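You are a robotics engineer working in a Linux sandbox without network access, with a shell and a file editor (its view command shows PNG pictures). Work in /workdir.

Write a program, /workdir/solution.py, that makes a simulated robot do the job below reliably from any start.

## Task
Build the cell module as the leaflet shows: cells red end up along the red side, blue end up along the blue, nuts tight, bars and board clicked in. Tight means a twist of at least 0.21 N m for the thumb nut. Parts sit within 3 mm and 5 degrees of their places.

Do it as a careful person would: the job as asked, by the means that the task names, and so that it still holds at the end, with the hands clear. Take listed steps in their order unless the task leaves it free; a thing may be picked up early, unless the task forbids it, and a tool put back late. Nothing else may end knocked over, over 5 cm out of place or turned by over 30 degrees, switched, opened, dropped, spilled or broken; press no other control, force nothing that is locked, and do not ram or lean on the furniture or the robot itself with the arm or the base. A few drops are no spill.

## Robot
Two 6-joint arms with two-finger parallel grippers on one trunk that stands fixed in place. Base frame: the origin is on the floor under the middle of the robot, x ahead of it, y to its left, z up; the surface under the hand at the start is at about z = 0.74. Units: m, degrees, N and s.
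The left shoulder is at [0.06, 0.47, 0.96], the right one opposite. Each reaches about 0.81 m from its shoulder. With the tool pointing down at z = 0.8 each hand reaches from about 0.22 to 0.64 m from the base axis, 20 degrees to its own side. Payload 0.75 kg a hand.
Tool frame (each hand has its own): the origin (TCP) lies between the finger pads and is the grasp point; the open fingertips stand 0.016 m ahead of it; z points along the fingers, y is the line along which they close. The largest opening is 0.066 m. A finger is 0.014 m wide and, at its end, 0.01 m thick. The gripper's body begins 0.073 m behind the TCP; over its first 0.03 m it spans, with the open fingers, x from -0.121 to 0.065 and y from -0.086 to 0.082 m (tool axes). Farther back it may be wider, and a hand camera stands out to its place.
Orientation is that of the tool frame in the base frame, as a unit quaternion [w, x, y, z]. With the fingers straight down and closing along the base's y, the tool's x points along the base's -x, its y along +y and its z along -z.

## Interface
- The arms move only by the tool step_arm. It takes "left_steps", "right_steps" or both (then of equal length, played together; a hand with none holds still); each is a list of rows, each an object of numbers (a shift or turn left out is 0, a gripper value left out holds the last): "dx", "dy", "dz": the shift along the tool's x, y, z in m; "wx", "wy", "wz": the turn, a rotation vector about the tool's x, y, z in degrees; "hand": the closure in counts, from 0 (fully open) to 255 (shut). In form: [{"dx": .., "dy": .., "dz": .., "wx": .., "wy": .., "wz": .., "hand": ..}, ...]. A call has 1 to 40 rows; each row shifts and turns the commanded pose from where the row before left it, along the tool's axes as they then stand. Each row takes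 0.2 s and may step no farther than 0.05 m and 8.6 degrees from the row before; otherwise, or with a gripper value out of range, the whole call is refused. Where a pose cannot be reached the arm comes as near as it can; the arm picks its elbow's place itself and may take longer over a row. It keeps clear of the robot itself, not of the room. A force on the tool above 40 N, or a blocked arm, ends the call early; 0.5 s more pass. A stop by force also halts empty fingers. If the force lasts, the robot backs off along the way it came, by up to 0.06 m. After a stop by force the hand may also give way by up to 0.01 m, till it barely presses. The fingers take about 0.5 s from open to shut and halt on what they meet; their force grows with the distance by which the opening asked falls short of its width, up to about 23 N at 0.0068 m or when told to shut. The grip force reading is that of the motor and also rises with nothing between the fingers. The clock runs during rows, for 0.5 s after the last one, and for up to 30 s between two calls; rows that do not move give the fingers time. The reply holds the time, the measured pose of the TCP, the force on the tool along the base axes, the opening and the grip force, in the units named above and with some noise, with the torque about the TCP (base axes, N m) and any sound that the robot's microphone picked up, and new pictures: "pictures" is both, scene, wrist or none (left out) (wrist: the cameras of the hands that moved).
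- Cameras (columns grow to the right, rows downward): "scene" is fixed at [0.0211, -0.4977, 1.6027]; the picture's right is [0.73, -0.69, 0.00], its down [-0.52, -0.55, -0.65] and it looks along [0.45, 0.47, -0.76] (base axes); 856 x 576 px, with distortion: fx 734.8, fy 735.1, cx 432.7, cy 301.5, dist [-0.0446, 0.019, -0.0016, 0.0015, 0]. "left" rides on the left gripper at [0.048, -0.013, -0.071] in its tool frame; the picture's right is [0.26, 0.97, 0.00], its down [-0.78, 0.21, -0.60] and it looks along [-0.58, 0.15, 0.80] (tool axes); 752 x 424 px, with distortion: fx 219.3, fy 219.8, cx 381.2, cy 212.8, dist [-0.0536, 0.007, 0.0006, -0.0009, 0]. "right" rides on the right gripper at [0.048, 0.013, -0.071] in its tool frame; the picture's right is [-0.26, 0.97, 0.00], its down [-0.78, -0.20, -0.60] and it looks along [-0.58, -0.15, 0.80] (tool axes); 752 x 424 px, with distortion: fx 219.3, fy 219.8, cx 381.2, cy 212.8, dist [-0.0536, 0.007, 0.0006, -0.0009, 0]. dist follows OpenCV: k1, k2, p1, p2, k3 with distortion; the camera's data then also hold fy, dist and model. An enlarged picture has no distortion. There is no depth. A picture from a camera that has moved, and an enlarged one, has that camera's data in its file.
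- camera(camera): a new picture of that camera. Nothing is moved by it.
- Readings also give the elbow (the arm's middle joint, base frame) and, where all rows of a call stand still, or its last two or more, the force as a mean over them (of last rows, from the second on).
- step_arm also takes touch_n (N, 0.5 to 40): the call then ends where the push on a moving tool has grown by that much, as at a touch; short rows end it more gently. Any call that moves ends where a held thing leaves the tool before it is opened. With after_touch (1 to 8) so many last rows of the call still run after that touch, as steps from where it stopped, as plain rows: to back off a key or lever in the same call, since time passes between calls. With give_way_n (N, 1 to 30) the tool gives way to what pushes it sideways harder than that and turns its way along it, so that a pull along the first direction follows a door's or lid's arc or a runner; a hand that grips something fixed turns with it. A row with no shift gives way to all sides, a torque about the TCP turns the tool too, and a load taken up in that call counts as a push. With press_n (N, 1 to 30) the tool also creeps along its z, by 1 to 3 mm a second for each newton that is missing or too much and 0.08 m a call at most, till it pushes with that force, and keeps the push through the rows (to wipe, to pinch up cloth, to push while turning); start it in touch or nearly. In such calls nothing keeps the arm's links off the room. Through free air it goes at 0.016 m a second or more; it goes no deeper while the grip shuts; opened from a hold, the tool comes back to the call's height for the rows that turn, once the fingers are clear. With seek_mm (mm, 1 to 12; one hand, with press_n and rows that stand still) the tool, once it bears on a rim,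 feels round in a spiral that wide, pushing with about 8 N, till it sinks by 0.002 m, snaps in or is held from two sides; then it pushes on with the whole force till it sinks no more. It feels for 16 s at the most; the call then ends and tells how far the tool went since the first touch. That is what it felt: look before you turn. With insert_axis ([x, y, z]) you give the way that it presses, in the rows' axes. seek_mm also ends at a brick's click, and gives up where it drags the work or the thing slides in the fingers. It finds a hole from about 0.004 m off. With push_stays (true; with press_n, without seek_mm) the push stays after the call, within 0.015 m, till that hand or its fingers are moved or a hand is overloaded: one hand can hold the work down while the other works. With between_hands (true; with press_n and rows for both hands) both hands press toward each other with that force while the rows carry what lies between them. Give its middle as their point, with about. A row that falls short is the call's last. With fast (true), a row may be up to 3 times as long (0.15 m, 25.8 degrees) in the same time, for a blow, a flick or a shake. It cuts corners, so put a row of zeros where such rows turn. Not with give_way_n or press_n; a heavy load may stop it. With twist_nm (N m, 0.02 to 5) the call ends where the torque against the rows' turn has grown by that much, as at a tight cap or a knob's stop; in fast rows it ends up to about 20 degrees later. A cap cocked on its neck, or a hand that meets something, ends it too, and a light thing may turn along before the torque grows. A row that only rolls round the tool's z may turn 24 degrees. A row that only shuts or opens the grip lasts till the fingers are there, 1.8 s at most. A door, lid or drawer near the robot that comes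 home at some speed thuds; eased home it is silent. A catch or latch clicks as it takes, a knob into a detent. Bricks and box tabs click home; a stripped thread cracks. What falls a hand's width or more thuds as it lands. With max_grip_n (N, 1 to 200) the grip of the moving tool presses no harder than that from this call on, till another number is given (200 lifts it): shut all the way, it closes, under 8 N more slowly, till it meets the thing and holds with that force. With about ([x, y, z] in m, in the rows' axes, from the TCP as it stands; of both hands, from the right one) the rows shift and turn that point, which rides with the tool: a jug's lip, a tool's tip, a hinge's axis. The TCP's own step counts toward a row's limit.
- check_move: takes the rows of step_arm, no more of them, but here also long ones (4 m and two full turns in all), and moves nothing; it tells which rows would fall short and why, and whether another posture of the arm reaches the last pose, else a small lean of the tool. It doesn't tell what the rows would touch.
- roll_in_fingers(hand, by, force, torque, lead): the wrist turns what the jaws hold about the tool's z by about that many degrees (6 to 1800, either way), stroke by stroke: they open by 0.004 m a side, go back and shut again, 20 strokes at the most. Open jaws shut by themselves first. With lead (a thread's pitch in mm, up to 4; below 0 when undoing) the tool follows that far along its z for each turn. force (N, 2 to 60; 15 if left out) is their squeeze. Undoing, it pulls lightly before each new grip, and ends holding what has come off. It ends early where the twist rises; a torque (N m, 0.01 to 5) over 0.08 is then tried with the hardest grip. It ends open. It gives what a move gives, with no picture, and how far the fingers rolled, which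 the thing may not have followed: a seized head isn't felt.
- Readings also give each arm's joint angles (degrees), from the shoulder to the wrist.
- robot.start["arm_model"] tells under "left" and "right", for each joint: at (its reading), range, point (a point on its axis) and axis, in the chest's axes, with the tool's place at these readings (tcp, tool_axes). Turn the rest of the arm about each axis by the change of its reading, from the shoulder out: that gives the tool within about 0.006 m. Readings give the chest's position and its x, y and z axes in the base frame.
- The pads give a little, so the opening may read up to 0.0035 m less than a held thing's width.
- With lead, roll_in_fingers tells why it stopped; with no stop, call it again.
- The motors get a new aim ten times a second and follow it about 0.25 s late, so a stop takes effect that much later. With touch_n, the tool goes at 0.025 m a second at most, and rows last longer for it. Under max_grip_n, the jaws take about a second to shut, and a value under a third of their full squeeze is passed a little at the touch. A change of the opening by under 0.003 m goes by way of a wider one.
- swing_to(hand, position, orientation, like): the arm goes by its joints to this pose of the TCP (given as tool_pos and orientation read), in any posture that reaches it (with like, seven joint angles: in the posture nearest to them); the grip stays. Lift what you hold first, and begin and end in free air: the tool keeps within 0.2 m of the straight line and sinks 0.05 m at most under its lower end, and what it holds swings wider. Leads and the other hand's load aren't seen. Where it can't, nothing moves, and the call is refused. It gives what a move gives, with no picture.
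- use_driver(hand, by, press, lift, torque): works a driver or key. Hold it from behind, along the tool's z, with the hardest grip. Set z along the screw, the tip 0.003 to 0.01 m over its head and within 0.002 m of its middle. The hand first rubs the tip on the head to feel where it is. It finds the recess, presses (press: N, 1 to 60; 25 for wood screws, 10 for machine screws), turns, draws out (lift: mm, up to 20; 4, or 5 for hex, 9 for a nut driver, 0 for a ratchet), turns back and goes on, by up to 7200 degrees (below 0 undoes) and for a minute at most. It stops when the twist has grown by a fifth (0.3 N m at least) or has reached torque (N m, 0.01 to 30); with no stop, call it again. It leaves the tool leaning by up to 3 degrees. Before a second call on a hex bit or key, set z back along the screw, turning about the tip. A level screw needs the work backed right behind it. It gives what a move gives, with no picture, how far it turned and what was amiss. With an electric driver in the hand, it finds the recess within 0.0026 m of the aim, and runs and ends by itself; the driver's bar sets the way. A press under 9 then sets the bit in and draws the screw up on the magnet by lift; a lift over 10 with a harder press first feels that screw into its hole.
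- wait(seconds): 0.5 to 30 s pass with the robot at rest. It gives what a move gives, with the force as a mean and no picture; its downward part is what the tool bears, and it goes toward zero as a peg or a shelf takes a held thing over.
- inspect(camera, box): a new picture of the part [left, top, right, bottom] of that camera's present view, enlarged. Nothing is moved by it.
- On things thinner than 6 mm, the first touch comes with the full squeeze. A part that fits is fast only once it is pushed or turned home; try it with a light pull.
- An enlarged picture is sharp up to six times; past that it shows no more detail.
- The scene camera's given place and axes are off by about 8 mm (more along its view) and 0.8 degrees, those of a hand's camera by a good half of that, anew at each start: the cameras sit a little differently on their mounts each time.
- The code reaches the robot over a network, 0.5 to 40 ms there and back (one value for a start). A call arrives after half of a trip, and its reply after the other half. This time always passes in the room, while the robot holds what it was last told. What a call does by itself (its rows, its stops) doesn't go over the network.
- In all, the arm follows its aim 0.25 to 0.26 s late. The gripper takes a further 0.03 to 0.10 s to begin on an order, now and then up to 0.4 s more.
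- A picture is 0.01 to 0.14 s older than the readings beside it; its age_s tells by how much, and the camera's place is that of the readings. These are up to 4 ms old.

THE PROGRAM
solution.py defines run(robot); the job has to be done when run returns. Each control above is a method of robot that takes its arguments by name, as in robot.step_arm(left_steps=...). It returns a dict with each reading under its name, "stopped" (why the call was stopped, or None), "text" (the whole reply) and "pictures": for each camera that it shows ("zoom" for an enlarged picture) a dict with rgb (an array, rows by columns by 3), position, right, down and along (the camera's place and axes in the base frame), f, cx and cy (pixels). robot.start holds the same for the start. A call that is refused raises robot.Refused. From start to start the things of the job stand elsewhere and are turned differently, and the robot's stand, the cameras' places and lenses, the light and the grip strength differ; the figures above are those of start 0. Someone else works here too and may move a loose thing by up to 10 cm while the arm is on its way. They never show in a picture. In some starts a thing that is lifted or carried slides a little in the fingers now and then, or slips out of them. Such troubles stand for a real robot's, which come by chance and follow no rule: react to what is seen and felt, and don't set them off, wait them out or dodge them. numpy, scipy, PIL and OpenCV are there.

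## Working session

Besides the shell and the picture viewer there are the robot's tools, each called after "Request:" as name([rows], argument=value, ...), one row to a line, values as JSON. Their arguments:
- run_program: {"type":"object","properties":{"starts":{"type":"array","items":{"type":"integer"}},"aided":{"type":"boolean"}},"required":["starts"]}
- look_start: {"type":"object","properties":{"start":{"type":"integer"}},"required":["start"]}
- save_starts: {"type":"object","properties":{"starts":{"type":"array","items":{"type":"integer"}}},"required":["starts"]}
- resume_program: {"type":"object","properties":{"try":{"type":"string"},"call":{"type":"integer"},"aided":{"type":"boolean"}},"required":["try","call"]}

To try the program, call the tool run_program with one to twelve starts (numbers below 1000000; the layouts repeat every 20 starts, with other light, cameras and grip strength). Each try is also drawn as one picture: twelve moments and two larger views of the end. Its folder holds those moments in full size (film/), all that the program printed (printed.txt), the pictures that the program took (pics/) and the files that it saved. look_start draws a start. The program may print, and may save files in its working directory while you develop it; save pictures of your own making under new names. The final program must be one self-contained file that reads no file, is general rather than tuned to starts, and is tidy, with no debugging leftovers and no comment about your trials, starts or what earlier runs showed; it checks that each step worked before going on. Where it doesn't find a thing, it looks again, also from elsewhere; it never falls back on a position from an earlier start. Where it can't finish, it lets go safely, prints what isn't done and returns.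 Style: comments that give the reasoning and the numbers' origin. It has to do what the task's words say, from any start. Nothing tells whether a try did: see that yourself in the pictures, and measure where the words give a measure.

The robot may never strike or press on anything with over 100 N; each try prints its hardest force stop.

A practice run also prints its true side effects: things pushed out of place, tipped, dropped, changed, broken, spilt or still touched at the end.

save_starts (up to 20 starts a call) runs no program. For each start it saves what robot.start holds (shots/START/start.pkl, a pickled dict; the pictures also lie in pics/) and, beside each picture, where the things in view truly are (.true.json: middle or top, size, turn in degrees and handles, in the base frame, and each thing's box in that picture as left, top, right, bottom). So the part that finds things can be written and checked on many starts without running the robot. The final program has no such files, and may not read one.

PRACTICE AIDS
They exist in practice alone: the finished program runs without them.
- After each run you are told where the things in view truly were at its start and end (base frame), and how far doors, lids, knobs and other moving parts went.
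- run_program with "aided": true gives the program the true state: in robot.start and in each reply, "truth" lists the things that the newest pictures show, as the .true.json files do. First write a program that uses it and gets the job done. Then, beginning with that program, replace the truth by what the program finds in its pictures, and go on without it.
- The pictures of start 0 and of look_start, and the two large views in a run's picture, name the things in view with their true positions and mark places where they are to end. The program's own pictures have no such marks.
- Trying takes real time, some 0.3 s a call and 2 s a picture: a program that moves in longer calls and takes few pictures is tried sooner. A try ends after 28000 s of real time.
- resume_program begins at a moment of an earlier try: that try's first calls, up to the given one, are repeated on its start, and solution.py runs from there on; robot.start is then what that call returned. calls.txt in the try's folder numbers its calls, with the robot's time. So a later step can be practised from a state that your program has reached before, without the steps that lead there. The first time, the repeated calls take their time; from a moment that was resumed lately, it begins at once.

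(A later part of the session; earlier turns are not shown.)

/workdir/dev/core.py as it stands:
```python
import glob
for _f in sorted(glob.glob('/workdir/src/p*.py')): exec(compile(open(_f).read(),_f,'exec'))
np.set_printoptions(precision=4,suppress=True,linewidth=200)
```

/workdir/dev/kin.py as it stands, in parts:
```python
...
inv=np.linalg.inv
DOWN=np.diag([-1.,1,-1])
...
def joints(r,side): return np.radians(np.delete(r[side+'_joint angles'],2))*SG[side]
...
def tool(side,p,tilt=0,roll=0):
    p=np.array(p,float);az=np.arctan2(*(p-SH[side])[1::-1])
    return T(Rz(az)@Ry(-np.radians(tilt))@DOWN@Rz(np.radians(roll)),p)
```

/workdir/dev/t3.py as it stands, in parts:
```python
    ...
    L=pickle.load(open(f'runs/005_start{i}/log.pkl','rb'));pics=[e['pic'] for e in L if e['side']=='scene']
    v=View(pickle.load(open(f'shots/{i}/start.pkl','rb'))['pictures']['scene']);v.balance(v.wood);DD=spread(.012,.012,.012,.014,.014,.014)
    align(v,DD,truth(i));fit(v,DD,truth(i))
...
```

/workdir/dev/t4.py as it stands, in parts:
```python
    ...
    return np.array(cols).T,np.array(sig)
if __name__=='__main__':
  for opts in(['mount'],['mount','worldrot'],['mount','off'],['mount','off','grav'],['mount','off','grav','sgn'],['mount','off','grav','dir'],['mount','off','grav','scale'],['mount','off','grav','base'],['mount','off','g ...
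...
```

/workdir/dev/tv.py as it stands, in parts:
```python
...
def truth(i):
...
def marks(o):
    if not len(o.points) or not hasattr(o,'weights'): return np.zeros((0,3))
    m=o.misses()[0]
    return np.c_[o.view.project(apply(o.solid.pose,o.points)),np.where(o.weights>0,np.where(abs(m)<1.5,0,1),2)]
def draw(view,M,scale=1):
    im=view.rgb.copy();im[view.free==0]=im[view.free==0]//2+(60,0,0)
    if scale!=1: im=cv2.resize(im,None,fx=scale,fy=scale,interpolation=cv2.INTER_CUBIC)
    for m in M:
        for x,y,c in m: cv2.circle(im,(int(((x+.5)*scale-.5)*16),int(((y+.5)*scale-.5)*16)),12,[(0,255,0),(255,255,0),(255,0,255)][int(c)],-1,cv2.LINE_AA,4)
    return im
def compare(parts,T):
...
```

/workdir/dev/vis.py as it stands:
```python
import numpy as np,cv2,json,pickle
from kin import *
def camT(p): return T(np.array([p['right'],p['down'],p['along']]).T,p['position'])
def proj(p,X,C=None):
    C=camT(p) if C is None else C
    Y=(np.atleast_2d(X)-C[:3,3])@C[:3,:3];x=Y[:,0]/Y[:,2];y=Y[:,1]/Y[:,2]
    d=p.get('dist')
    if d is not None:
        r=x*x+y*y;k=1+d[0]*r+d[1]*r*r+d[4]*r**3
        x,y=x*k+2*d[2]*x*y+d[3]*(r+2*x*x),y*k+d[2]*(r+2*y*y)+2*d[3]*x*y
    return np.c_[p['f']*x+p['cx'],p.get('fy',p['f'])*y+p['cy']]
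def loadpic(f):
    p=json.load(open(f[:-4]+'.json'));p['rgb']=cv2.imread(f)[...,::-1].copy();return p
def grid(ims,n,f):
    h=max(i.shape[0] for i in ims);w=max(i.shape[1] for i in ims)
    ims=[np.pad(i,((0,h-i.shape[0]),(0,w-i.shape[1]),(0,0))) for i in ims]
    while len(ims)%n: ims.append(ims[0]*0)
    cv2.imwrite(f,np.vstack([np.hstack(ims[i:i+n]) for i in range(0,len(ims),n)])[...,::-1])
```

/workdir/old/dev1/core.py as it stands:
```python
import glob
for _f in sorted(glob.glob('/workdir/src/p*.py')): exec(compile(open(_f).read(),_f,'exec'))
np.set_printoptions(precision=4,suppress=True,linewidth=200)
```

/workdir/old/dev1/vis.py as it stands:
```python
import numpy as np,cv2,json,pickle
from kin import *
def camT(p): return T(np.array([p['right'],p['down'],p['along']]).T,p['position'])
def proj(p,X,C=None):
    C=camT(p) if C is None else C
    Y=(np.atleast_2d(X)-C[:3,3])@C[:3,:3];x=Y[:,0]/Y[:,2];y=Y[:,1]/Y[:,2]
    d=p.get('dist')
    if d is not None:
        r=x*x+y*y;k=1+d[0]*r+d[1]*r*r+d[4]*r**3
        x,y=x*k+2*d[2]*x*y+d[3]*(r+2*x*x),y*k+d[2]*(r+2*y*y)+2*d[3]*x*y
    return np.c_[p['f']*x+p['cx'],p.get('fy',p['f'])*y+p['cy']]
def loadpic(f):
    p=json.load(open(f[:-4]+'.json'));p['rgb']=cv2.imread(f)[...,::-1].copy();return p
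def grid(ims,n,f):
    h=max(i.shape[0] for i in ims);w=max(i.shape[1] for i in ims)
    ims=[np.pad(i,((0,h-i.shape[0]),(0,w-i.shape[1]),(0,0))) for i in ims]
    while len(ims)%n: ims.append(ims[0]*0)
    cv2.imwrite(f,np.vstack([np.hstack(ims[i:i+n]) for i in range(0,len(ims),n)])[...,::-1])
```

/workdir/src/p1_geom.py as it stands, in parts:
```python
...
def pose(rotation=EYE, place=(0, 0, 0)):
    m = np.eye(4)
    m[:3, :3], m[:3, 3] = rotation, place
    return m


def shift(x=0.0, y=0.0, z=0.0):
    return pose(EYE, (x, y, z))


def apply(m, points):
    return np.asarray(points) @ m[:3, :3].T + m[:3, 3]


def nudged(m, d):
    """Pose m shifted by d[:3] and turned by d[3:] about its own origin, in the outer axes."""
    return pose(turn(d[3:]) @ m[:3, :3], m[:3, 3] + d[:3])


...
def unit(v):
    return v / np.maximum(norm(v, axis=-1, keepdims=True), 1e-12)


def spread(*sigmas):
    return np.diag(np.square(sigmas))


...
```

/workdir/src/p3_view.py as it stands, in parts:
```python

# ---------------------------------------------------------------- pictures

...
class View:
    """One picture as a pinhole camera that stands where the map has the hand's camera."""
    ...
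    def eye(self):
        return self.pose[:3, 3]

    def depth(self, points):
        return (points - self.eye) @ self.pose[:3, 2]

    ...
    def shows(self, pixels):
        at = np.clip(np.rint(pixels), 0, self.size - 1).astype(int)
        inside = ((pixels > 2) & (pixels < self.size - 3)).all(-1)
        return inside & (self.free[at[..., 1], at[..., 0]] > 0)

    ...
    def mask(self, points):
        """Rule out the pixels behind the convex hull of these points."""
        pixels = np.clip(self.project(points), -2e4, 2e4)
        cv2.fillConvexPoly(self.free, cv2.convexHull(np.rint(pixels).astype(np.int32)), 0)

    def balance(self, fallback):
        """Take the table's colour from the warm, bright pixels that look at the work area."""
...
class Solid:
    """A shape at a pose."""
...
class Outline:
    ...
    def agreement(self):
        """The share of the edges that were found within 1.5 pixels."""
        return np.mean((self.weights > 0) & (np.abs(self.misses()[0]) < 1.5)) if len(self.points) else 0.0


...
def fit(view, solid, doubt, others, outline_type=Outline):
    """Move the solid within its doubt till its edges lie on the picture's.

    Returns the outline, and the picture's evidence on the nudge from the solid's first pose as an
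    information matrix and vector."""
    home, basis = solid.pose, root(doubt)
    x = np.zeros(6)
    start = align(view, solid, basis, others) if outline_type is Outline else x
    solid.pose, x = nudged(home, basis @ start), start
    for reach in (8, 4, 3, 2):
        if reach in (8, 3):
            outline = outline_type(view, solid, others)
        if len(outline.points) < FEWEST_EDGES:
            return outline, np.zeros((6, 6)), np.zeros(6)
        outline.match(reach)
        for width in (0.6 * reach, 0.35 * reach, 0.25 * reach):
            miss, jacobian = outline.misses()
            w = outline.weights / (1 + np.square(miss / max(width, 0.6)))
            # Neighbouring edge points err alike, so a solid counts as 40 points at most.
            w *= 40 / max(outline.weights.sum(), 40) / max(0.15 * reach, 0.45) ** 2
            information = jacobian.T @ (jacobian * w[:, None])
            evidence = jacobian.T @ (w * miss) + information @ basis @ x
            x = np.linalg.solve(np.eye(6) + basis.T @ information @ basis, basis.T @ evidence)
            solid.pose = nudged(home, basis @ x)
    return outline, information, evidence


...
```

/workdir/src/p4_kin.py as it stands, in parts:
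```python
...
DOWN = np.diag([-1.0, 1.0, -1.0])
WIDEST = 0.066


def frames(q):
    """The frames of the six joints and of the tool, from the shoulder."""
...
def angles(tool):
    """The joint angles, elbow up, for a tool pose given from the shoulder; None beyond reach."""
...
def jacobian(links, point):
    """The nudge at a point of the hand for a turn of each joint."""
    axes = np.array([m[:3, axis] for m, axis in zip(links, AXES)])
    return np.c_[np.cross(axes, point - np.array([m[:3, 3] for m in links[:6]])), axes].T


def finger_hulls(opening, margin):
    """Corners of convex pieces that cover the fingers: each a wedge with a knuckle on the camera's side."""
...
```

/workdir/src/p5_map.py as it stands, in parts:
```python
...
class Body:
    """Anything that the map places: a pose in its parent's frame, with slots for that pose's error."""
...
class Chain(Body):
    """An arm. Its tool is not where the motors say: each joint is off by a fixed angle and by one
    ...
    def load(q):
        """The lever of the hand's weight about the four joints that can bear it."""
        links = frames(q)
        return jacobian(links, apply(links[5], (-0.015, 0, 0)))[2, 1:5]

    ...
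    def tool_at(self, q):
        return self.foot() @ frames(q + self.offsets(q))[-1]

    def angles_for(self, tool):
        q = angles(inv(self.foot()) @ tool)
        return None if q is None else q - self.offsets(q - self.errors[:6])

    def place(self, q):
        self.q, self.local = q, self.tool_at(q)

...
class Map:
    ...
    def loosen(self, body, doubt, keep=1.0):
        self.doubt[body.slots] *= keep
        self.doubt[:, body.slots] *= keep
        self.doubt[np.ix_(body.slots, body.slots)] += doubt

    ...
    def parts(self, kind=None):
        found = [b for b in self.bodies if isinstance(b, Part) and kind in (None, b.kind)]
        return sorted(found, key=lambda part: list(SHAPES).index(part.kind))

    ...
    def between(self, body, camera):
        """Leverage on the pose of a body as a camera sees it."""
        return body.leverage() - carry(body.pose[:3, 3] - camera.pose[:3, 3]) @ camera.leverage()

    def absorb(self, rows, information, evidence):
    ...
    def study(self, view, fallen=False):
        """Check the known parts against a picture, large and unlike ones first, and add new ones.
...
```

```bash
cd /workdir; cat > src/p6_eye.py <<'E'


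# ---------------------------------------------------------------- an arm as the map knows it

def pose_in(reply, side):
    return pose(Rotation.from_quat(np.roll(reply[side + "_orientation"], -1)).as_matrix(), reply[side + "_tool_pos"])


def camera_in(picture):
    axes = np.array([picture[k] for k in ("right", "down", "along")]).T
    return pose(Rotation.from_matrix(axes).as_matrix(), picture["position"])


class Limb:
    """Where an arm's tool and camera truly are, and what its camera shows."""

    # What the arm's model leaves unexplained; it changes as the posture does.
    SLACK = spread(*[0.6 * MM] * 3, *[0.15 * DEG] * 3)

    def __init__(self, start, world, side):
        self.world, self.side, self.other = world, side, None
        self.shoulder = np.add(start["chest position"], start["arm_model"][side]["point"][1])
        self.chain = world.add(Chain(self.shoulder), Chain.DOUBT)
        self.tool = world.add(Body(self.chain, np.eye(4)), self.SLACK)
        self.mount = inv(pose_in(start, side)) @ camera_in(start["pictures"][side])
        self.camera = world.add(Body(self.tool, self.mount), spread(*[4 * MM] * 3, *[0.4 * DEG] * 3))
        self.opening, self.wood = start[side + "_grip_width"], np.array([190, 172, 145], np.float32)
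        self.follow(pose_in(start, side))

    def follow(self, reading):
        """Take over a tool pose as the motors read it."""
        q = angles(shift(*-self.shoulder) @ reading)
        keep = 0.95 * np.exp(-norm(q - self.chain.q) / 0.8)
        self.chain.place(q)
        self.tool.local = nudged(np.eye(4), keep * gap(self.tool.local, np.eye(4)))
        self.world.loosen(self.tool, (1 - keep ** 2) * self.SLACK, keep)

    def view_of(self, picture):
        self.follow(camera_in(picture) @ inv(self.mount))
        view = View(picture, self.camera)
        self.hide_hands(view)
        self.wood = view.balance(self.wood)
        return view

    def hide_hands(self, view):
        view.free[:] = 1
        for hull in finger_hulls(self.opening, 2 * MM):
            view.mask(apply(self.tool.pose, hull))
        for hull in finger_hulls(self.other.opening, 2 * MM) + [HAND_BODY]:
            corners = apply(self.other.tool.pose, hull)
            if view.depth(corners).min() > 0.01:
                view.mask(corners)

    def find_mount(self, view):
        """Learn how the camera sits on the hand from where it sees the open fingertips."""
        view.free[:] = 1
        rows = self.world.between(self.tool, self.camera)
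        doubt = rows @ self.world.doubt @ rows.T
        solid = Solid(None, self.tool.pose)
        outline, information, evidence = fit(view, solid, doubt, [], FingerOutline)
        if outline.agreement() > 0.6:
            softer = inv(np.eye(6) + information @ spread(*[0.4 * MM] * 3, *[2 * DEG] * 3))
            self.world.absorb(rows, softer @ information, softer @ evidence)
            view.pose = self.camera.pose
        self.hide_hands(view)
        return outline
E
python3 - <<'E'
s=open('/workdir/src/p4_kin.py').read()
s=s.replace('''WIDEST = 0.066
''','''WIDEST = 0.066
HAND_BODY = list(itertools.product((-0.121, 0.065), (-0.086, 0.082), (-0.073, -0.2)))
''')
open('/workdir/src/p4_kin.py','w').write(s)
s=open('/workdir/src/p3_view.py').read()
s=s.replace('''    for reach in (8, 4, 3, 2):
        if reach in (8, 3):''','''    for reach in (8, 4, 3, 2) if outline_type is Outline else (40, 25, 14, 8, 4, 3, 2):
        if reach in (40, 8, 3):''')
open('/workdir/src/p3_view.py','w').write(s)
E
cat > dev/s1.py <<'E'
from tv import *
def setup(start):
    W=Map();A={s:Limb(start,W,s) for s in('left','right')};A['left'].other=A['right'];A['right'].other=A['left'];return W,A
if __name__=='__main__':
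    ims=[]
    for i in range(20):
        st=pickle.load(open(f'shots/{i}/start.pkl','rb'));W,A=setup(st);T=truth(i);line=''
        for s in('right','left'):
            M=[]
            def rep(view,part,o,ag,shown): M.append(marks(o));R.append('%s%s=%.2f'%(part.kind,'(%.2f)'%part.score if part.score else '',ag or 0));part.score=0
            R=[];W.report=rep;t=time.time()
            a=A[s];v=a.view_of(st['pictures'][s]);o=a.find_mount(v);M.append(marks(o));fa=o.agreement()
            r=W.study(v)
            print(i,s,'fing %.2f'%fa,(gap(a.camera.local,a.mount)*[1e3,1e3,1e3,57,57,57]).round(1),'%.1fs'%(time.time()-t),' '.join(R))
            ims.append(draw(v,M))
        print('   ',compare(W.parts(),T))
        if i==5: break
    grid(ims[:8],2,'v/a.png')
E
python3 dev/s1.py
```

```text
0 right fing 0.00 [-5.6 -0.9  7.4 -0.2 -0.2  0.1] 13.1s holder(0.75)=0.31 holder(0.73)=0.53 holder(0.71)=0.19 top(0.64)=0.15 top(0.61)=0.12 top(0.60)=0.33 rack(0.88)=0.02 rack(0.88)=0.02 rack(0.86)=0.02 leaflet(0.98)=0.00 leaflet(0.96)=0.00 leaflet(0.96)=0.00 strip(0.65)=0.43 strip(0.64)=0.28 strip(0.64)=0.41 red bar(0.81)=0.85 blue bar(0.83)=0.84 board(0.59)=0.14 board(0.58)=0.16 board(0.57)=0.16 stand(0.93)=0.29 stand(0.93)=0.32 stand(0.92)=0.32 nut(0.82)=1.00 nut(0.81)=1.00 cell(0.60)=0.17 cell(0.59)=0.21 cell(0.58)=0.18
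0 left fing 0.14 [-5.5  4.2  4.9 -0.  -0.1  0. ] 0.2s red bar=0.00
    red bar:nan blue bar:nan nut:nan nut:nan | gauge nanmm 0.00deg
1 right fing 0.03 [-4.2  1.7  0.4 -0.  -0.1 -0. ] 10.9s holder(0.81)=0.99 top(0.64)=0.13 top(0.60)=0.18 top(0.59)=0.18 rack(0.79)=0.44 rack(0.79)=0.50 rack(0.79)=0.45 leaflet(0.98)=0.00 leaflet(0.96)=0.00 leaflet(0.96)=0.00 strip(0.66)=0.39 strip(0.63)=0.28 strip(0.63)=0.35 red bar(0.86)=0.35 red bar(0.83)=0.60 red bar(0.81)=0.98 blue bar(0.85)=0.87 board(0.59)=0.19 board(0.58)=0.14 board(0.57)=0.20 stand(0.90)=0.35 stand(0.90)=0.09 stand(0.90)=0.84 nut(0.82)=1.00 nut(0.68)=0.92 cell(0.62)=0.30 cell(0.62)=0.27 cell(0.61)=0.09
1 left fing 0.00 [-3.9  1.1  5.1 -0.  -0.   0. ] 4.5s holder=0.99 red bar=0.00 nut=1.00 nut=0.00 top(0.52)=0.25 top(0.49)=0.26 top(0.48)=0.24 rack(0.91)=0.38 rack(0.88)=0.42 rack(0.88)=0.13 leaflet(0.90)=0.26 leaflet(0.89)=0.00 leaflet(0.87)=0.00 strip(0.57)=0.13 strip(0.57)=0.14 strip(0.55)=0.12 cell(0.58)=0.04 cell(0.56)=0.00 cell(0.56)=0.00
    holder:0.5 red bar:0.4 blue bar:0.7 stand:0.4 nut:0.4 nut:309.4 | gauge 2.0mm -0.39deg
2 right fing 0.41 [-2.8  0.6 -2.7  0.  -0.1  0. ] 12.3s holder(0.78)=0.97 top(0.62)=0.36 top(0.61)=0.24 top(0.58)=0.23 rack(0.88)=0.27 rack(0.88)=0.26 rack(0.88)=0.25 leaflet(0.96)=0.00 leaflet(0.95)=0.00 leaflet(0.95)=0.00 strip(0.62)=0.67 red bar(0.85)=0.95 blue bar(0.62)=0.17 blue bar(0.61)=0.11 blue bar(0.60)=0.31 board(0.58)=0.19 board(0.57)=0.57 board(0.57)=0.16 stand(0.89)=0.58 stand(0.89)=0.57 stand(0.88)=0.18 nut(0.92)=1.00 nut(0.85)=1.00 cell(0.56)=0.99 cell(0.54)=0.36 cell(0.54)=0.96 cell(0.53)=0.04 cell(0.51)=0.14
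2 left fing 0.11 [-4.7  0.2 -4.3  0.  -0.1  0. ] 0.1s 
    holder:3.7 strip:386.9 red bar:3.3 nut:3.5 nut:2.3 cell:6.6 cell:8.0 | gauge 17.6mm 0.95deg
3 right fing 0.12 [-4.8 -0.8 -3.7 -0.  -0.2 -0. ] 11.7s holder(0.83)=0.99 top(0.60)=0.21 top(0.59)=0.19 top(0.58)=0.34 rack(0.85)=0.02 rack(0.85)=0.02 rack(0.85)=0.00 leaflet(1.00)=0.00 leaflet(1.00)=0.00 leaflet(1.00)=0.00 strip(0.63)=0.70 red bar(0.80)=0.69 blue bar(0.80)=0.97 board(0.62)=0.35 board(0.62)=0.71 stand(0.89)=0.28 stand(0.89)=0.32 stand(0.89)=0.32 nut(0.89)=1.00 nut(0.86)=1.00 cell(0.64)=0.10 cell(0.63)=0.08 cell(0.62)=0.01
3 left fing 0.00 [-5.7 -2.9  1.7  0.3  0.2 -0.1] 4.5s holder=0.95 blue bar=0.95 top(0.48)=0.06 top(0.47)=0.05 top(0.47)=0.07 rack(0.90)=0.07 rack(0.89)=0.04 rack(0.89)=0.94 leaflet(0.93)=0.00 leaflet(0.86)=0.00 leaflet(0.86)=0.00 stand(0.83)=0.23 stand(0.83)=0.32 stand(0.83)=0.47 cell(0.60)=0.97 cell(0.54)=0.00 cell(0.54)=0.00 cell(0.53)=0.00
    holder:4.9 rack:48.5 strip:303.7 red bar:355.7 blue bar:5.3 board:4.7 nut:6.2 nut:3.6 cell:3.5 | gauge 18.5mm -0.98deg
4 right fing 0.30 [ 1.1 -1.1 -5.4  0.1 -0.1  0. ] 12.6s holder(0.74)=0.35 holder(0.72)=0.30 holder(0.71)=0.98 top(0.65)=0.17 top(0.60)=0.27 top(0.60)=0.19 rack(0.85)=0.04 rack(0.84)=0.05 rack(0.84)=0.28 leaflet(0.99)=0.00 leaflet(0.95)=0.00 leaflet(0.95)=0.00 strip(0.69)=0.91 red bar(0.78)=0.45 red bar(0.78)=0.66 blue bar(0.65)=0.30 blue bar(0.64)=0.33 blue bar(0.63)=0.33 board(0.59)=0.67 stand(0.92)=0.30 stand(0.90)=0.17 stand(0.90)=0.31 nut(0.86)=1.00 nut(0.82)=1.00 cell(0.58)=0.06 cell(0.56)=0.00 cell(0.56)=0.00
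4 left fing 0.09 [-1.1 -3.2 -4.9  0.  -0.1  0. ] 4.7s holder=0.99 strip=0.86 nut=0.97 top(0.53)=0.89 rack(0.92)=0.14 rack(0.91)=0.14 rack(0.90)=0.05 leaflet(0.95)=0.00 leaflet(0.94)=0.00 leaflet(0.90)=0.00 blue bar(0.64)=0.09 blue bar(0.60)=0.13 blue bar(0.59)=0.16 stand(0.87)=0.14 stand(0.86)=0.23 stand(0.85)=0.24 cell(0.57)=0.00 cell(0.57)=0.00 cell(0.57)=0.00
    holder:1.4 top:0.9 strip:0.9 red bar:214.1 board:2.0 nut:1.0 nut:1.3 | gauge 7.9mm -0.27deg
5 right fing 0.58 [ 0.8  1.4 -1.8  0.  -0.   0. ] 10.8s holder(0.75)=0.97 top(0.66)=0.14 top(0.64)=0.19 top(0.60)=0.28 rack(0.89)=0.92 leaflet(0.96)=0.00 leaflet(0.96)=0.00 leaflet(0.96)=0.00 strip(0.66)=0.65 strip(0.64)=0.61 strip(0.63)=0.15 red bar(0.83)=0.97 blue bar(0.78)=0.46 blue bar(0.73)=0.74 board(0.59)=0.49 board(0.59)=0.19 board(0.56)=0.11 stand(0.91)=0.48 stand(0.90)=0.48 stand(0.90)=0.43 nut(0.86)=1.00 nut(0.85)=1.00 cell(0.63)=0.06 cell(0.61)=0.14 cell(0.58)=0.15
5 left fing 0.00 [ 1.4  6.4 -3.9 -0.1  0.  -0.1] 6.1s holder=0.99 rack=0.95 top(0.53)=0.46 top(0.52)=0.02 top(0.52)=0.13 leaflet(0.96)=0.00 leaflet(0.95)=0.00 leaflet(0.95)=0.00 strip(0.93)=0.53 strip(0.80)=0.53 strip(0.79)=0.45 stand(0.90)=0.32 stand(0.90)=0.32 stand(0.90)=0.32 cell(0.54)=0.00 cell(0.53)=0.00 cell(0.52)=0.00
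    holder:0.8 rack:50.7 red bar:0.3 blue bar:0.4 nut:0.2 nut:0.9 | gauge 3.6mm -0.42deg/workdir/dev/tv.py:37: RuntimeWarning: Mean of empty slice.
  A,B=np.array(A),np.array(B);r=np.sum((B-B.mean())*np.conj(A-A.mean()));r/=abs(r)+1e-20
numpy/_core/_methods.py:144: RuntimeWarning: invalid value encountered in scalar divide
  ret = ret.dtype.type(ret / rcount)
/workdir/dev/tv.py:38: RuntimeWarning: Mean of empty slice.
  return ' '.join('%s:%.1f'%(p.kind,1e3*abs((complex(*p.pose[:2,3])-A.mean())*r+B.mean()-complex(*t.pose[:2,3]))) for p,t in out)+' | gauge %.1fmm %.2fdeg'%(1e3*abs(A.mean()-B.mean()),np.angle(r)/DEG)
```

View /workdir/v/a.png

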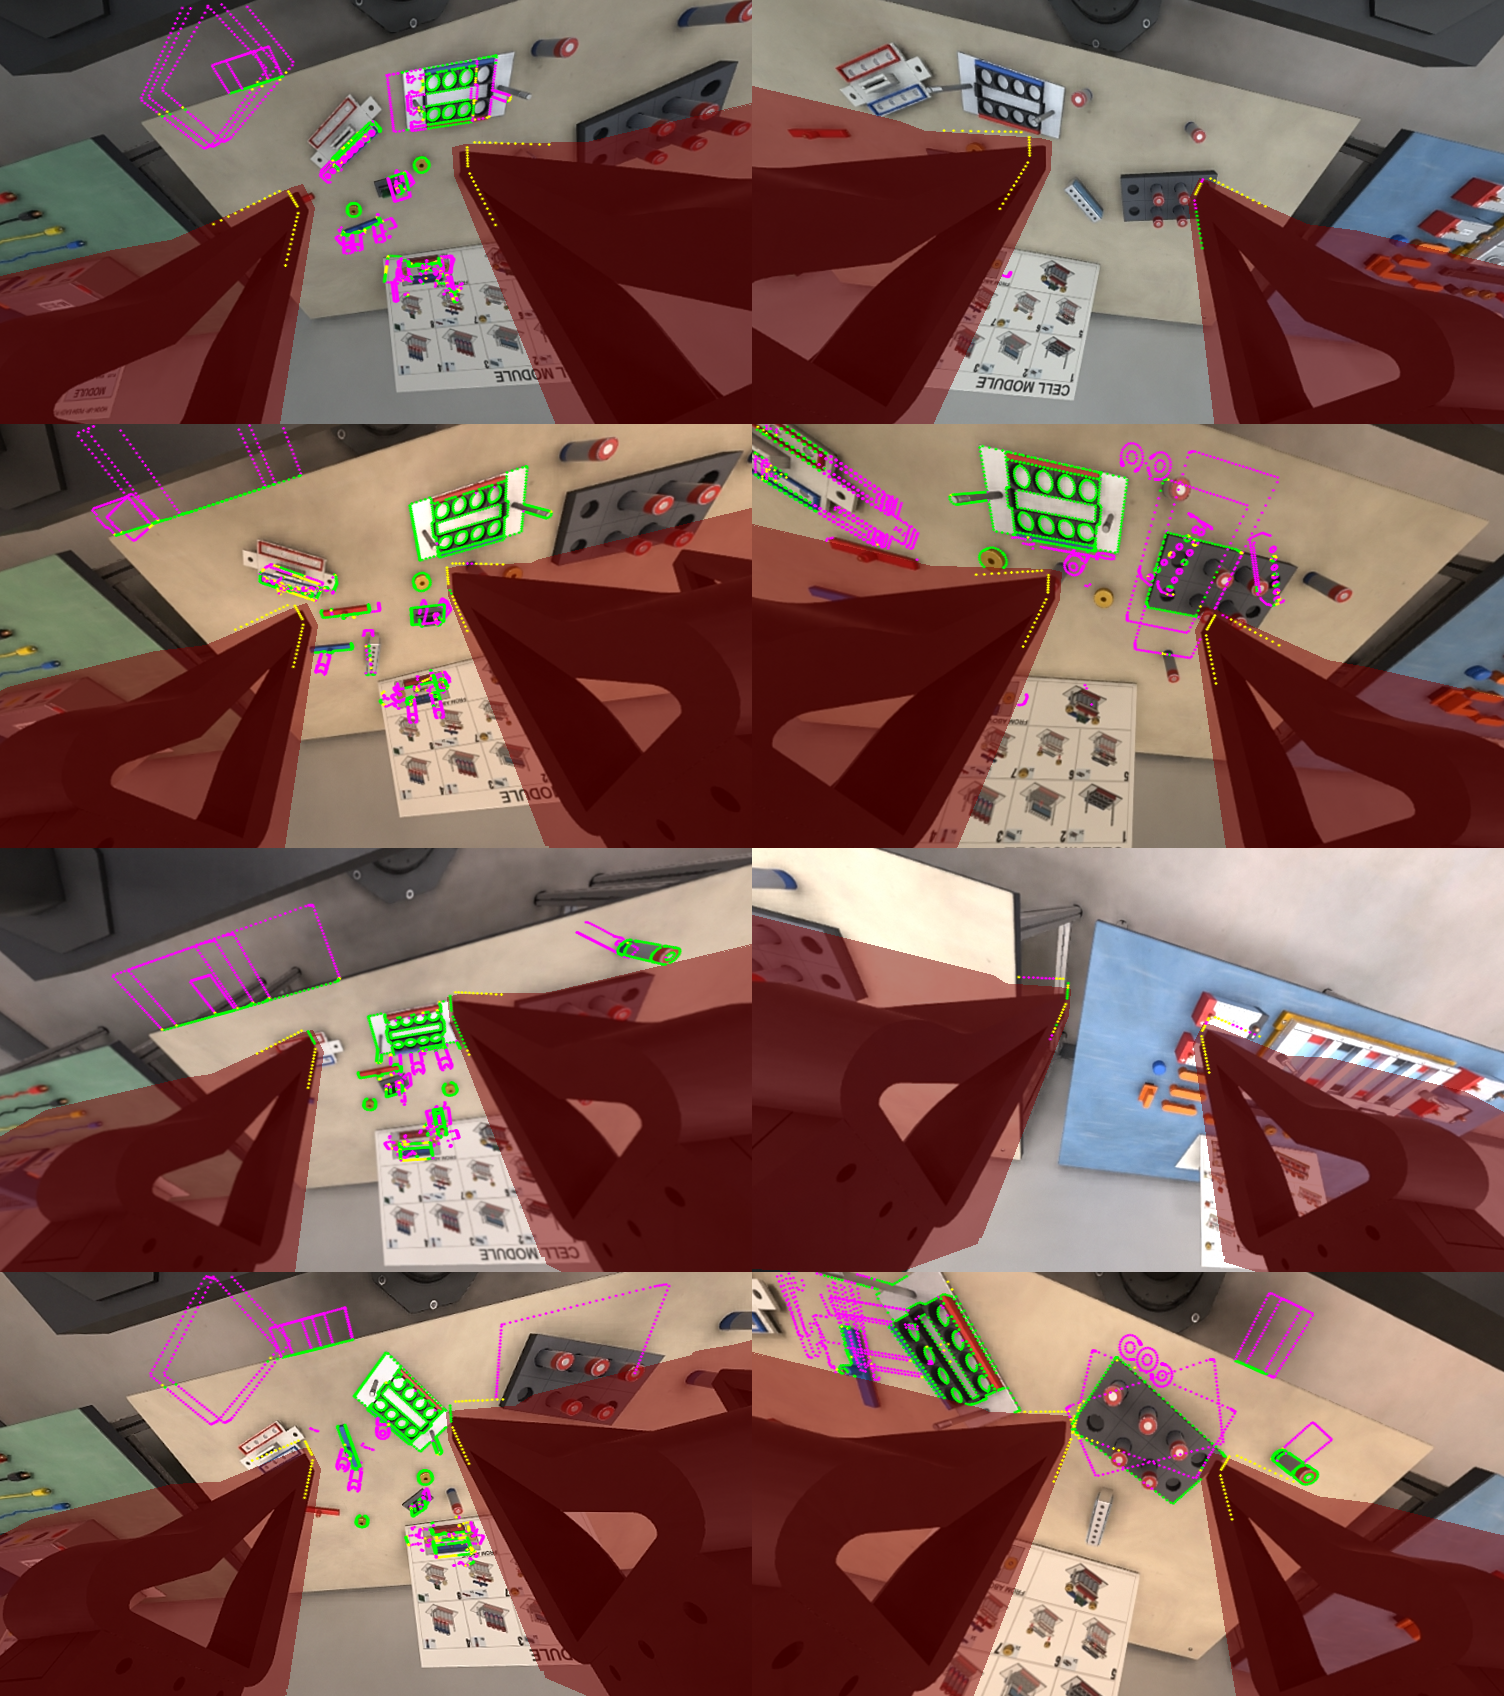

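```bash
cd /workdir; cat > src/p7_arm.py <<'E'


# ---------------------------------------------------------------- moving an arm

class Trouble(Exception):
    """A step didn't go as planned; the caller may try again."""


def blend(a, b, t):
    return nudged(a, t * gap(b, a))


def hand_pose(place, azimuth, tilt=0.0, roll=0.0):
    """The tool pointing down at a place, its tip swung out towards the azimuth by the tilt."""
    return pose(rz(azimuth) @ ry(-tilt) @ DOWN @ rz(roll), place)


class Arm(Limb):
    """Moves the true tool, allowing for the arm's errors and for its joints' friction."""

    # A moving joint trails its command by a bias and a friction band. These first guesses come
    # from stepping each joint to and fro; every move then refines them.
    BIAS = np.array([0, -0.4, -0.1, 0, 0.15, -0.05]) * DEG
    BAND = np.array([0.15, 0.7, 0.55, 0.25, 0.3, 0.28]) * DEG
    # Joint ranges from arm_model with a reserve; the elbow is kept off its stretch, where it is vague.
    LOWEST = np.array([-165, -95, 32, -160, 18, -160]) * DEG
    HIGHEST = np.array([165, 66, 170, 160, 120, 160]) * DEG

    def __init__(self, robot, world, side):
        super().__init__(robot.start, world, side)
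        self.robot, self.reply = robot, robot.start
        self.command, self.astray = pose_in(robot.start, side), False
        self.friction = np.c_[self.BIAS, self.BAND]
        self.friction_doubt = np.tile(spread(0.3 * DEG, 0.1 * DEG), (6, 1, 1))
        self.heading = np.zeros(6)
        self.held = None

    def reaches(self, tool):
        """The joint readings for a true tool pose, or None if it is out of comfortable reach."""
        q = self.chain.angles_for(tool @ inv(self.tool.local))
        return q if q is not None and (q > self.LOWEST).all() and (q < self.HIGHEST).all() else None

    def solve(self, tool):
        q = self.chain.angles_for(tool @ inv(self.tool.local))
        if q is None:
            raise Trouble(f"the {self.side} arm can't reach a pose on its way")
        return q

    def commanded(self):
        q = angles(shift(*-self.shoulder) @ self.command)
        return self.chain.q if q is None else q

    def hear(self, reply):
        self.reply = reply
        for arm in (self, self.other):
            arm.opening = reply[arm.side + "_grip_width"]
            arm.follow(pose_in(reply, arm.side))
        return reply

    def lose_command(self):
        """After a stop, or a call that steers itself, the command is only known to be near the tool."""
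        self.command, self.astray = pose_in(self.reply, self.side), True
        self.heading[:] = 0

    def send(self, commands, hand=None, **options):
        """Play a list of joint commands as rows."""
        rows = []
        for q in commands:
            target = shift(*self.shoulder) @ frames(q)[-1]
            step = gap(target, self.command)
            # A row may go 0.05 m and 8.6 degrees.
            for left in range(int(max(norm(step[:3]) / 0.048, norm(step[3:]) / (8.3 * DEG))) + 1, 0, -1):
                then = blend(self.command, target, 1 / left)
                row = gap(inv(self.command) @ then, np.eye(4)) / [1, 1, 1, DEG, DEG, DEG]
                rows.append(dict(zip(("dx", "dy", "dz", "wx", "wy", "wz"), row.tolist())))
                self.command = then
        if hand is not None:
            rows[0]["hand"] = hand
        for first in range(0, len(rows), 40):
            self.hear(self.robot.step_arm(**{self.side + "_steps": rows[first:first + 40]}, **options))
            if self.reply["stopped"]:
                self.lose_command()
                raise Trouble(f"the {self.side} arm was stopped: {self.reply['stopped']}")

    def trace(self, path, hand=None, free=True):
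        """Go through joint readings, leading each joint by its friction in the way that it turns."""
        begin = before = self.chain.q
        lead, commands = self.commanded() - before, []
        for q in path:
            turning = np.abs(q - before) > 0.04 * DEG
            self.heading = np.where(turning, np.sign(q - before), self.heading)
            lead = np.where(turning, self.friction[:, 0] + self.friction[:, 1] * self.heading, lead)
            before = np.where(turning, q, before)
            commands.append(before + lead)
        self.send(commands, hand)
        if free:
            self.learn_friction(np.abs(before - begin) > 0, norm(before - begin))

    def learn_friction(self, turned, travel):
        trail = self.commanded() - self.chain.q
        self.friction_doubt[:, 0, 0] += (0.05 * DEG) ** 2 + (0.005 * travel) ** 2
        for j in np.flatnonzero(turned):
            row, doubt = np.array([1, self.heading[j]]), self.friction_doubt[j]
            gain = doubt @ row / (row @ doubt @ row + (0.15 * DEG) ** 2)
            self.friction[j] += gain * np.clip(trail[j] - row @ self.friction[j], -DEG, DEG)
            doubt -= np.outer(gain, row @ doubt)

    @staticmethod
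    def eased(step, pace):
        """Fractions of a way at pace metres (or 200 times as many degrees) a row, slow at both ends."""
        rows = int(1.25 * max(norm(step[:3]) / pace, norm(step[3:]) / (200 * pace * DEG))) + 1
        speed = np.minimum(np.minimum(np.arange(rows), np.arange(rows)[::-1]) + 1, 3)
        return np.cumsum(speed) / speed.sum()

    def glide(self, target, pace=0.015, hand=None, free=True):
        """A straight move of the true tool."""
        here = self.tool.pose
        self.trace([self.solve(blend(here, target, t)) for t in self.eased(gap(target, here), pace)], hand, free)

    def trim(self, target, point=(0, 0, 0), within=0.5 * MM, tries=6):
        """Bring a point that rides with the tool over its place at the target. The shoulder and the
        elbow stick and slip by 0.25 degrees, so small errors are left to the other joints."""
        for _ in range(tries):
            error = gap(target @ shift(*point), self.tool.pose @ shift(*point))
            if norm(error[:2]) < within and abs(error[2]) < 2.5 * MM and norm(error[3:]) < 0.8 * DEG:
                return
            links = [shift(*self.shoulder) @ m for m in frames(self.chain.q)]
            tolerance = np.array([0.1 * MM, 0.1 * MM, 0.7 * MM, 0.25 * DEG, 0.25 * DEG, 0.2 * DEG])
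            rows = jacobian(links, apply(self.tool.pose, point)) / tolerance[:, None]
            fine = abs(error[2]) < 2.5 * MM and norm(error[3:]) < 0.8 * DEG
            free = [0, 3, 4, 5] if fine else list(range(6))
            step = np.zeros(6)
            step[free] = np.linalg.solve(rows[:, free].T @ rows[:, free] + np.eye(len(free)) / (3 * DEG) ** 2,
                                         rows[:, free].T @ (error / tolerance))
            self.trace([self.chain.q + step])

    def regain_command(self):
        """swing_to is the one call that sets the command outright; it needs free air."""
        if self.astray:
            here = self.reply
            self.command = pose_in(here, self.side)
            self.hear(self.robot.swing_to(hand=self.side, position=here[self.side + "_tool_pos"],
                                          orientation=here[self.side + "_orientation"],
                                          like=here[self.side + "_joint angles"]))
            self.astray = False

    def swing(self, target, hand=None):
        """A long move by the joints."""
        self.regain_command()
        begin, end = self.chain.q, self.solve(target)
        step = np.r_[0.5 * norm((end - begin)[:3]), 0, 0, max(np.abs(end - begin).max(), norm(gap(target, self.tool.pose)[3:]))]
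        floor = min(self.tool.pose[2, 3], target[2, 3])
        path = []
        for t in self.eased(step, 0.035):
            q = begin + t * (end - begin)
            tool = self.chain.tool_at(q)
            lifted = self.chain.angles_for(shift(z=max(floor - tool[2, 3], 0)) @ tool)
            path.append(q if lifted is None or t == 1 else lifted)
        self.trace(path, hand)

    def picture(self, box):
        return self.robot.inspect(camera=self.side, box=[int(v) for v in box])["pictures"]["zoom"]

    def viewpoint(self, spot, distance, tilt, roll):
        """The tool pose from which the camera has the spot in the middle of its view past the fingers."""
        tool = hand_pose(spot, np.arctan2(*(spot - self.shoulder)[1::-1]), tilt, roll)
        return tool @ shift(*-apply(self.mount, distance * unit(np.array([0, -0.42, 1]))))
E
cat > solution.py <<'E'
import sys,time,pickle
sys.path.insert(0,'/workdir/dev')
from core import *
def run(robot):
    W=Map();A={s:Arm(robot,W,s) for s in('left','right')};A['left'].other=A['right'];A['right'].other=A['left']
    log=[];st={k:v for k,v in robot.start.items()};st['pictures']={k:v for k,v in st['pictures'].items() if k!='scene'}
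    rest={s:hand_pose([.27,.42*g,1.02],-g*.2) for s,g in(('left',1),('right',-1))}
    A['left'].swing(rest['left'])
    for s,g in(('right',-1),('left',1)):
        a=A[s]
        for x,y,d,tilt,roll in[(.37,.02,.36,-5,0),(.58,.0,.36,20,40),(.56,.3,.34,10,-45),(.38,.3,.36,-10,80),(.45,.12,.3,5,-90)]:
            T=a.viewpoint(np.array([x,g*y,TABLE]),d,tilt*DEG,g*roll*DEG)
            q=a.reaches(T)
            if q is None: print('no',s,x,y,T[:3,3],a.chain.angles_for(T));continue
            a.swing(T);e=gap(T,a.tool.pose)
            p=a.picture([150,0,610,259]);log.append((s,p,a.reply[a.other.side+'_tool_pos'],pose_in(a.reply,a.other.side)))
            c=a.reply['clock'];a.trim(T,(0,0,.064));e2=gap(T@shift(z=.064),a.tool.pose@shift(z=.064))
            print(s[0],c,(e[:3]*1e3).round(1),(e[3:]/DEG).round(1),round(a.reply['clock']-c,1),(e2[:3]*1e3).round(1),(e2[3:]/DEG).round(1),file=open('log.txt','a'))
        a.swing(rest[s]);print((a.friction.T/DEG).round(2),file=open('log.txt','a'))
    pickle.dump((st,log),open('log.pkl','wb'))
E
python3 - <<'E'
import sys;sys.path.insert(0,'/workdir/dev')
from tv import *
P=np.array([p.pose[:2,3] for i in range(20) for p in truth(i) if p.kind not in('rack','stand')]);print(P.min(0),P.max(0))
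for i in range(20):
    s=pickle.load(open(f'/workdir/shots/{i}/start.pkl','rb'));print(i,s['left_tool_pos'],s['right_tool_pos'],s['right_joint angles'],s['left_grip_width'])
class R: start=s
W=Map();a=Arm(R,W,'right');g=-1
for x,y,d,tilt,roll in[(.37,.02,.36,-5,0),(.58,.0,.36,20,40),(.56,.3,.34,10,-45),(.38,.3,.36,-10,80),(.45,.12,.3,5,-90)]:
    T=a.viewpoint(np.array([x,g*y,TABLE]),d,tilt*DEG,g*roll*DEG);print(T[:3,3],a.chain.angles_for(T)/DEG)
E
```

```text
[ 0.274 -0.488] [0.694 0.448]
0 [0.3135, 0.1635, 1.1092] [0.3147, -0.1604, 1.098] [50.6, 9.7, 0.0, 70.4, 0.0, 101.0, 50.3] 0.0661
1 [0.3237, 0.1414, 1.0107] [0.2758, -0.0838, 1.0712] [60.8, 17.8, 0.0, 63.8, 0.0, 99.2, 60.5] 0.066
2 [0.3237, 0.7199, 1.0583] [0.2721, -0.0953, 1.0673] [60.5, 15.0, 0.0, 68.7, 0.1, 97.1, 60.2] 0.0659
3 [0.3415, 0.0862, 0.9864] [0.303, -0.182, 1.0873] [49.9, 4.2, 0.0, 79.7, -0.1, 96.9, 49.6] 0.0659
4 [0.3471, 0.2327, 1.0447] [0.2835, -0.0508, 1.0603] [61.9, 25.6, 0.0, 53.8, 0.1, 101.6, 61.6] 0.0659
5 [0.2705, 0.1006, 1.0606] [0.3139, -0.1618, 1.0956] [50.5, 9.1, 0.0, 71.6, 0.0, 100.2, 50.2] 0.066
6 [0.3455, 0.0708, 1.0078] [0.2937, -0.1971, 1.0971] [49.5, 0.9, 0.0, 81.9, -0.1, 98.0, 49.3] 0.066
7 [0.3419, 0.0866, 1.0092] [0.3645, -0.2035, 1.0229] [41.2, 9.6, 0.0, 84.9, 0.0, 86.4, 40.9] 0.066
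8 [0.3277, 0.1317, 1.0113] [0.3267, -0.1337, 1.0587] [51.6, 14.6, 0.0, 71.0, 0.0, 95.3, 51.3] 0.0662
9 [0.2758, 0.0846, 1.0697] [0.2995, -0.187, 1.1035] [49.7, 3.4, 0.0, 77.5, 0.0, 99.8, 49.6] 0.0658
10 [0.2832, 0.0545, 1.0658] [0.311, -0.1672, 1.0494] [50.3, 7.1, 0.0, 83.1, 0.0, 90.7, 50.1] 0.0658
11 [0.2826, 0.0606, 1.0605] [0.3662, -0.1996, 1.0432] [41.4, 10.1, 0.0, 80.2, 0.0, 90.5, 41.2] 0.0659
12 [0.328, 0.1308, 1.0082] [0.3089, -0.1711, 1.0649] [50.1, 6.3, 0.0, 81.3, 0.1, 93.3, 49.8] 0.0661
13 [0.2863, 0.2075, 1.1169] [0.3473, -0.0561, 0.9856] [55.2, 31.5, 0.0, 58.4, 0.0, 91.1, 54.9] 0.0658
14 [0.3366, 0.1061, 1.0247] [0.3787, -0.1728, 0.9866] [42.9, 16.5, 0.0, 82.0, 0.1, 82.4, 42.6] 0.0661
15 [0.3275, 0.1302, 0.9859] [0.3315, -0.1188, 0.9861] [52.2, 18.0, 0.0, 79.8, 0.1, 83.0, 52.0] 0.0659
16 [0.3106, 0.1691, 1.0767] [0.3343, -0.1114, 0.9854] [52.6, 19.6, 0.0, 77.5, -0.1, 83.7, 52.3] 0.0661
17 [0.3375, 0.1008, 0.9859] [0.2899, -0.2017, 1.1059] [49.4, -0.1, 0.0, 81.4, 0.1, 99.4, 49.1] 0.0661
18 [0.3407, 0.0916, 1.0245] [0.3654, -0.2014, 1.0294] [41.3, 9.8, 0.0, 83.4, 0.0, 87.6, 40.9] 0.066
19 [0.322, 0.1462, 1.0626] [0.2674, -0.1082, 1.0788] [60.2, 12.4, 0.0, 70.3, 0.0, 98.2, 59.9] 0.0661Traceback (most recent call last):
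  File "<stdin>", line 9, in <module>
TypeError: unsupported operand type(s) for /: 'NoneType' and 'float'
```

```bash
cd /workdir; python3 - <<'E'
s=open('src/p7_arm.py').read()
a=s.index('    def viewpoint')
s=s[:a]+'''    def viewpoint(self, spot, distance, roll):
        """The least tilted tool pose from which the camera has the spot in the middle of what it sees
        past the fingers, or None."""
        back = shift(*-apply(self.mount, distance * unit(np.array([0, -0.42, 1]))))
        for tilt in np.arange(-10, 50, 5) * DEG:
            tool = hand_pose(spot, np.arctan2(*(spot - self.shoulder)[1::-1]), tilt, roll) @ back
            q = self.reaches(tool)
            if q is not None and q[2] > 45 * DEG:
                return tool
'''
open('src/p7_arm.py','w').write(s)
s=open('solution.py').read()
s=s.replace("for x,y,d,tilt,roll in[(.37,.02,.36,-5,0),(.58,.0,.36,20,40),(.56,.3,.34,10,-45),(.38,.3,.36,-10,80),(.45,.12,.3,5,-90)]:","for x,y,d,roll in[(.37,.04,.36,0),(.6,.04,.36,30),(.57,.33,.35,-45),(.38,.33,.36,-100),(.45,.14,.3,80)]:")
s=s.replace("d,tilt*DEG,g*roll*DEG)","d,g*roll*DEG)").replace("            q=a.reaches(T)\n            if q is None: print('no',s,x,y,T[:3,3],a.chain.angles_for(T));continue\n","")
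open('solution.py','w').write(s)
E
python3 - <<'E'
import sys;sys.path.insert(0,'/workdir/dev')
from tv import *
s=pickle.load(open(f'/workdir/shots/0/start.pkl','rb'))
class R: start=s
W=Map()
for sd,g in(('right',-1),('left',1)):
  a=Arm(R,W,sd)
  for x,y,d,roll in[(.37,.04,.36,0),(.6,.04,.36,30),(.57,.33,.35,-45),(.38,.33,.36,-100),(.45,.14,.3,80)]:
    T=a.viewpoint(np.array([x,g*y,TABLE]),d,g*roll*DEG);print(T[:3,3],T[:3,2],a.chain.angles_for(T)/DEG)
E
```

```text
[ 0.3423 -0.0643  1.0193] [ 0.  0. -1.] [55.1485 28.4424 57.0642  0.     94.4934  0.955 ]
[ 0.5061 -0.1286  0.9904] [ 0.2676  0.213  -0.9397] [ 37.261   28.178   65.3276   0.4695  66.4995 -31.3701]
[ 0.5445 -0.3067  1.0096] [ 0.  0. -1.] [18.6145 32.908  51.4079  0.     95.684  48.2701]
[ 0.4238 -0.2738  1.0126] [-0.1591 -0.0696 -0.9848] [ 27.9655  17.8476  75.6213   0.7594  96.5023 104.3694]
[ 0.4718 -0.1489  0.961 ] [-0.0665 -0.0563 -0.9962] [ 38.0057  40.4548  47.6009  -0.1945  96.9405 -82.2313]
[0.3406 0.0628 1.0182] [ 0.  0. -1.] [-55.4135  28.4893  57.2052   0.      94.3054  -1.22  ]
[0.5044 0.1273 0.989 ] [ 0.2676 -0.213  -0.9397] [-37.5033  28.0732  65.7678  -0.3801  66.1624  31.1088]
[0.5459 0.3049 1.0085] [ 0.  0. -1.] [-18.7646  33.41    50.7652   0.      95.8249 -48.4202]
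[0.4259 0.2735 1.0111] [-0.1591  0.0696 -0.9848] [ -27.8677   18.2684   75.279    -0.7423   96.4251 -104.2702]
[0.4698 0.1498 0.96  ] [-0.0665  0.0563 -0.9962] [-38.0574  39.7659  49.0205   0.1897  96.21    82.1768]
```

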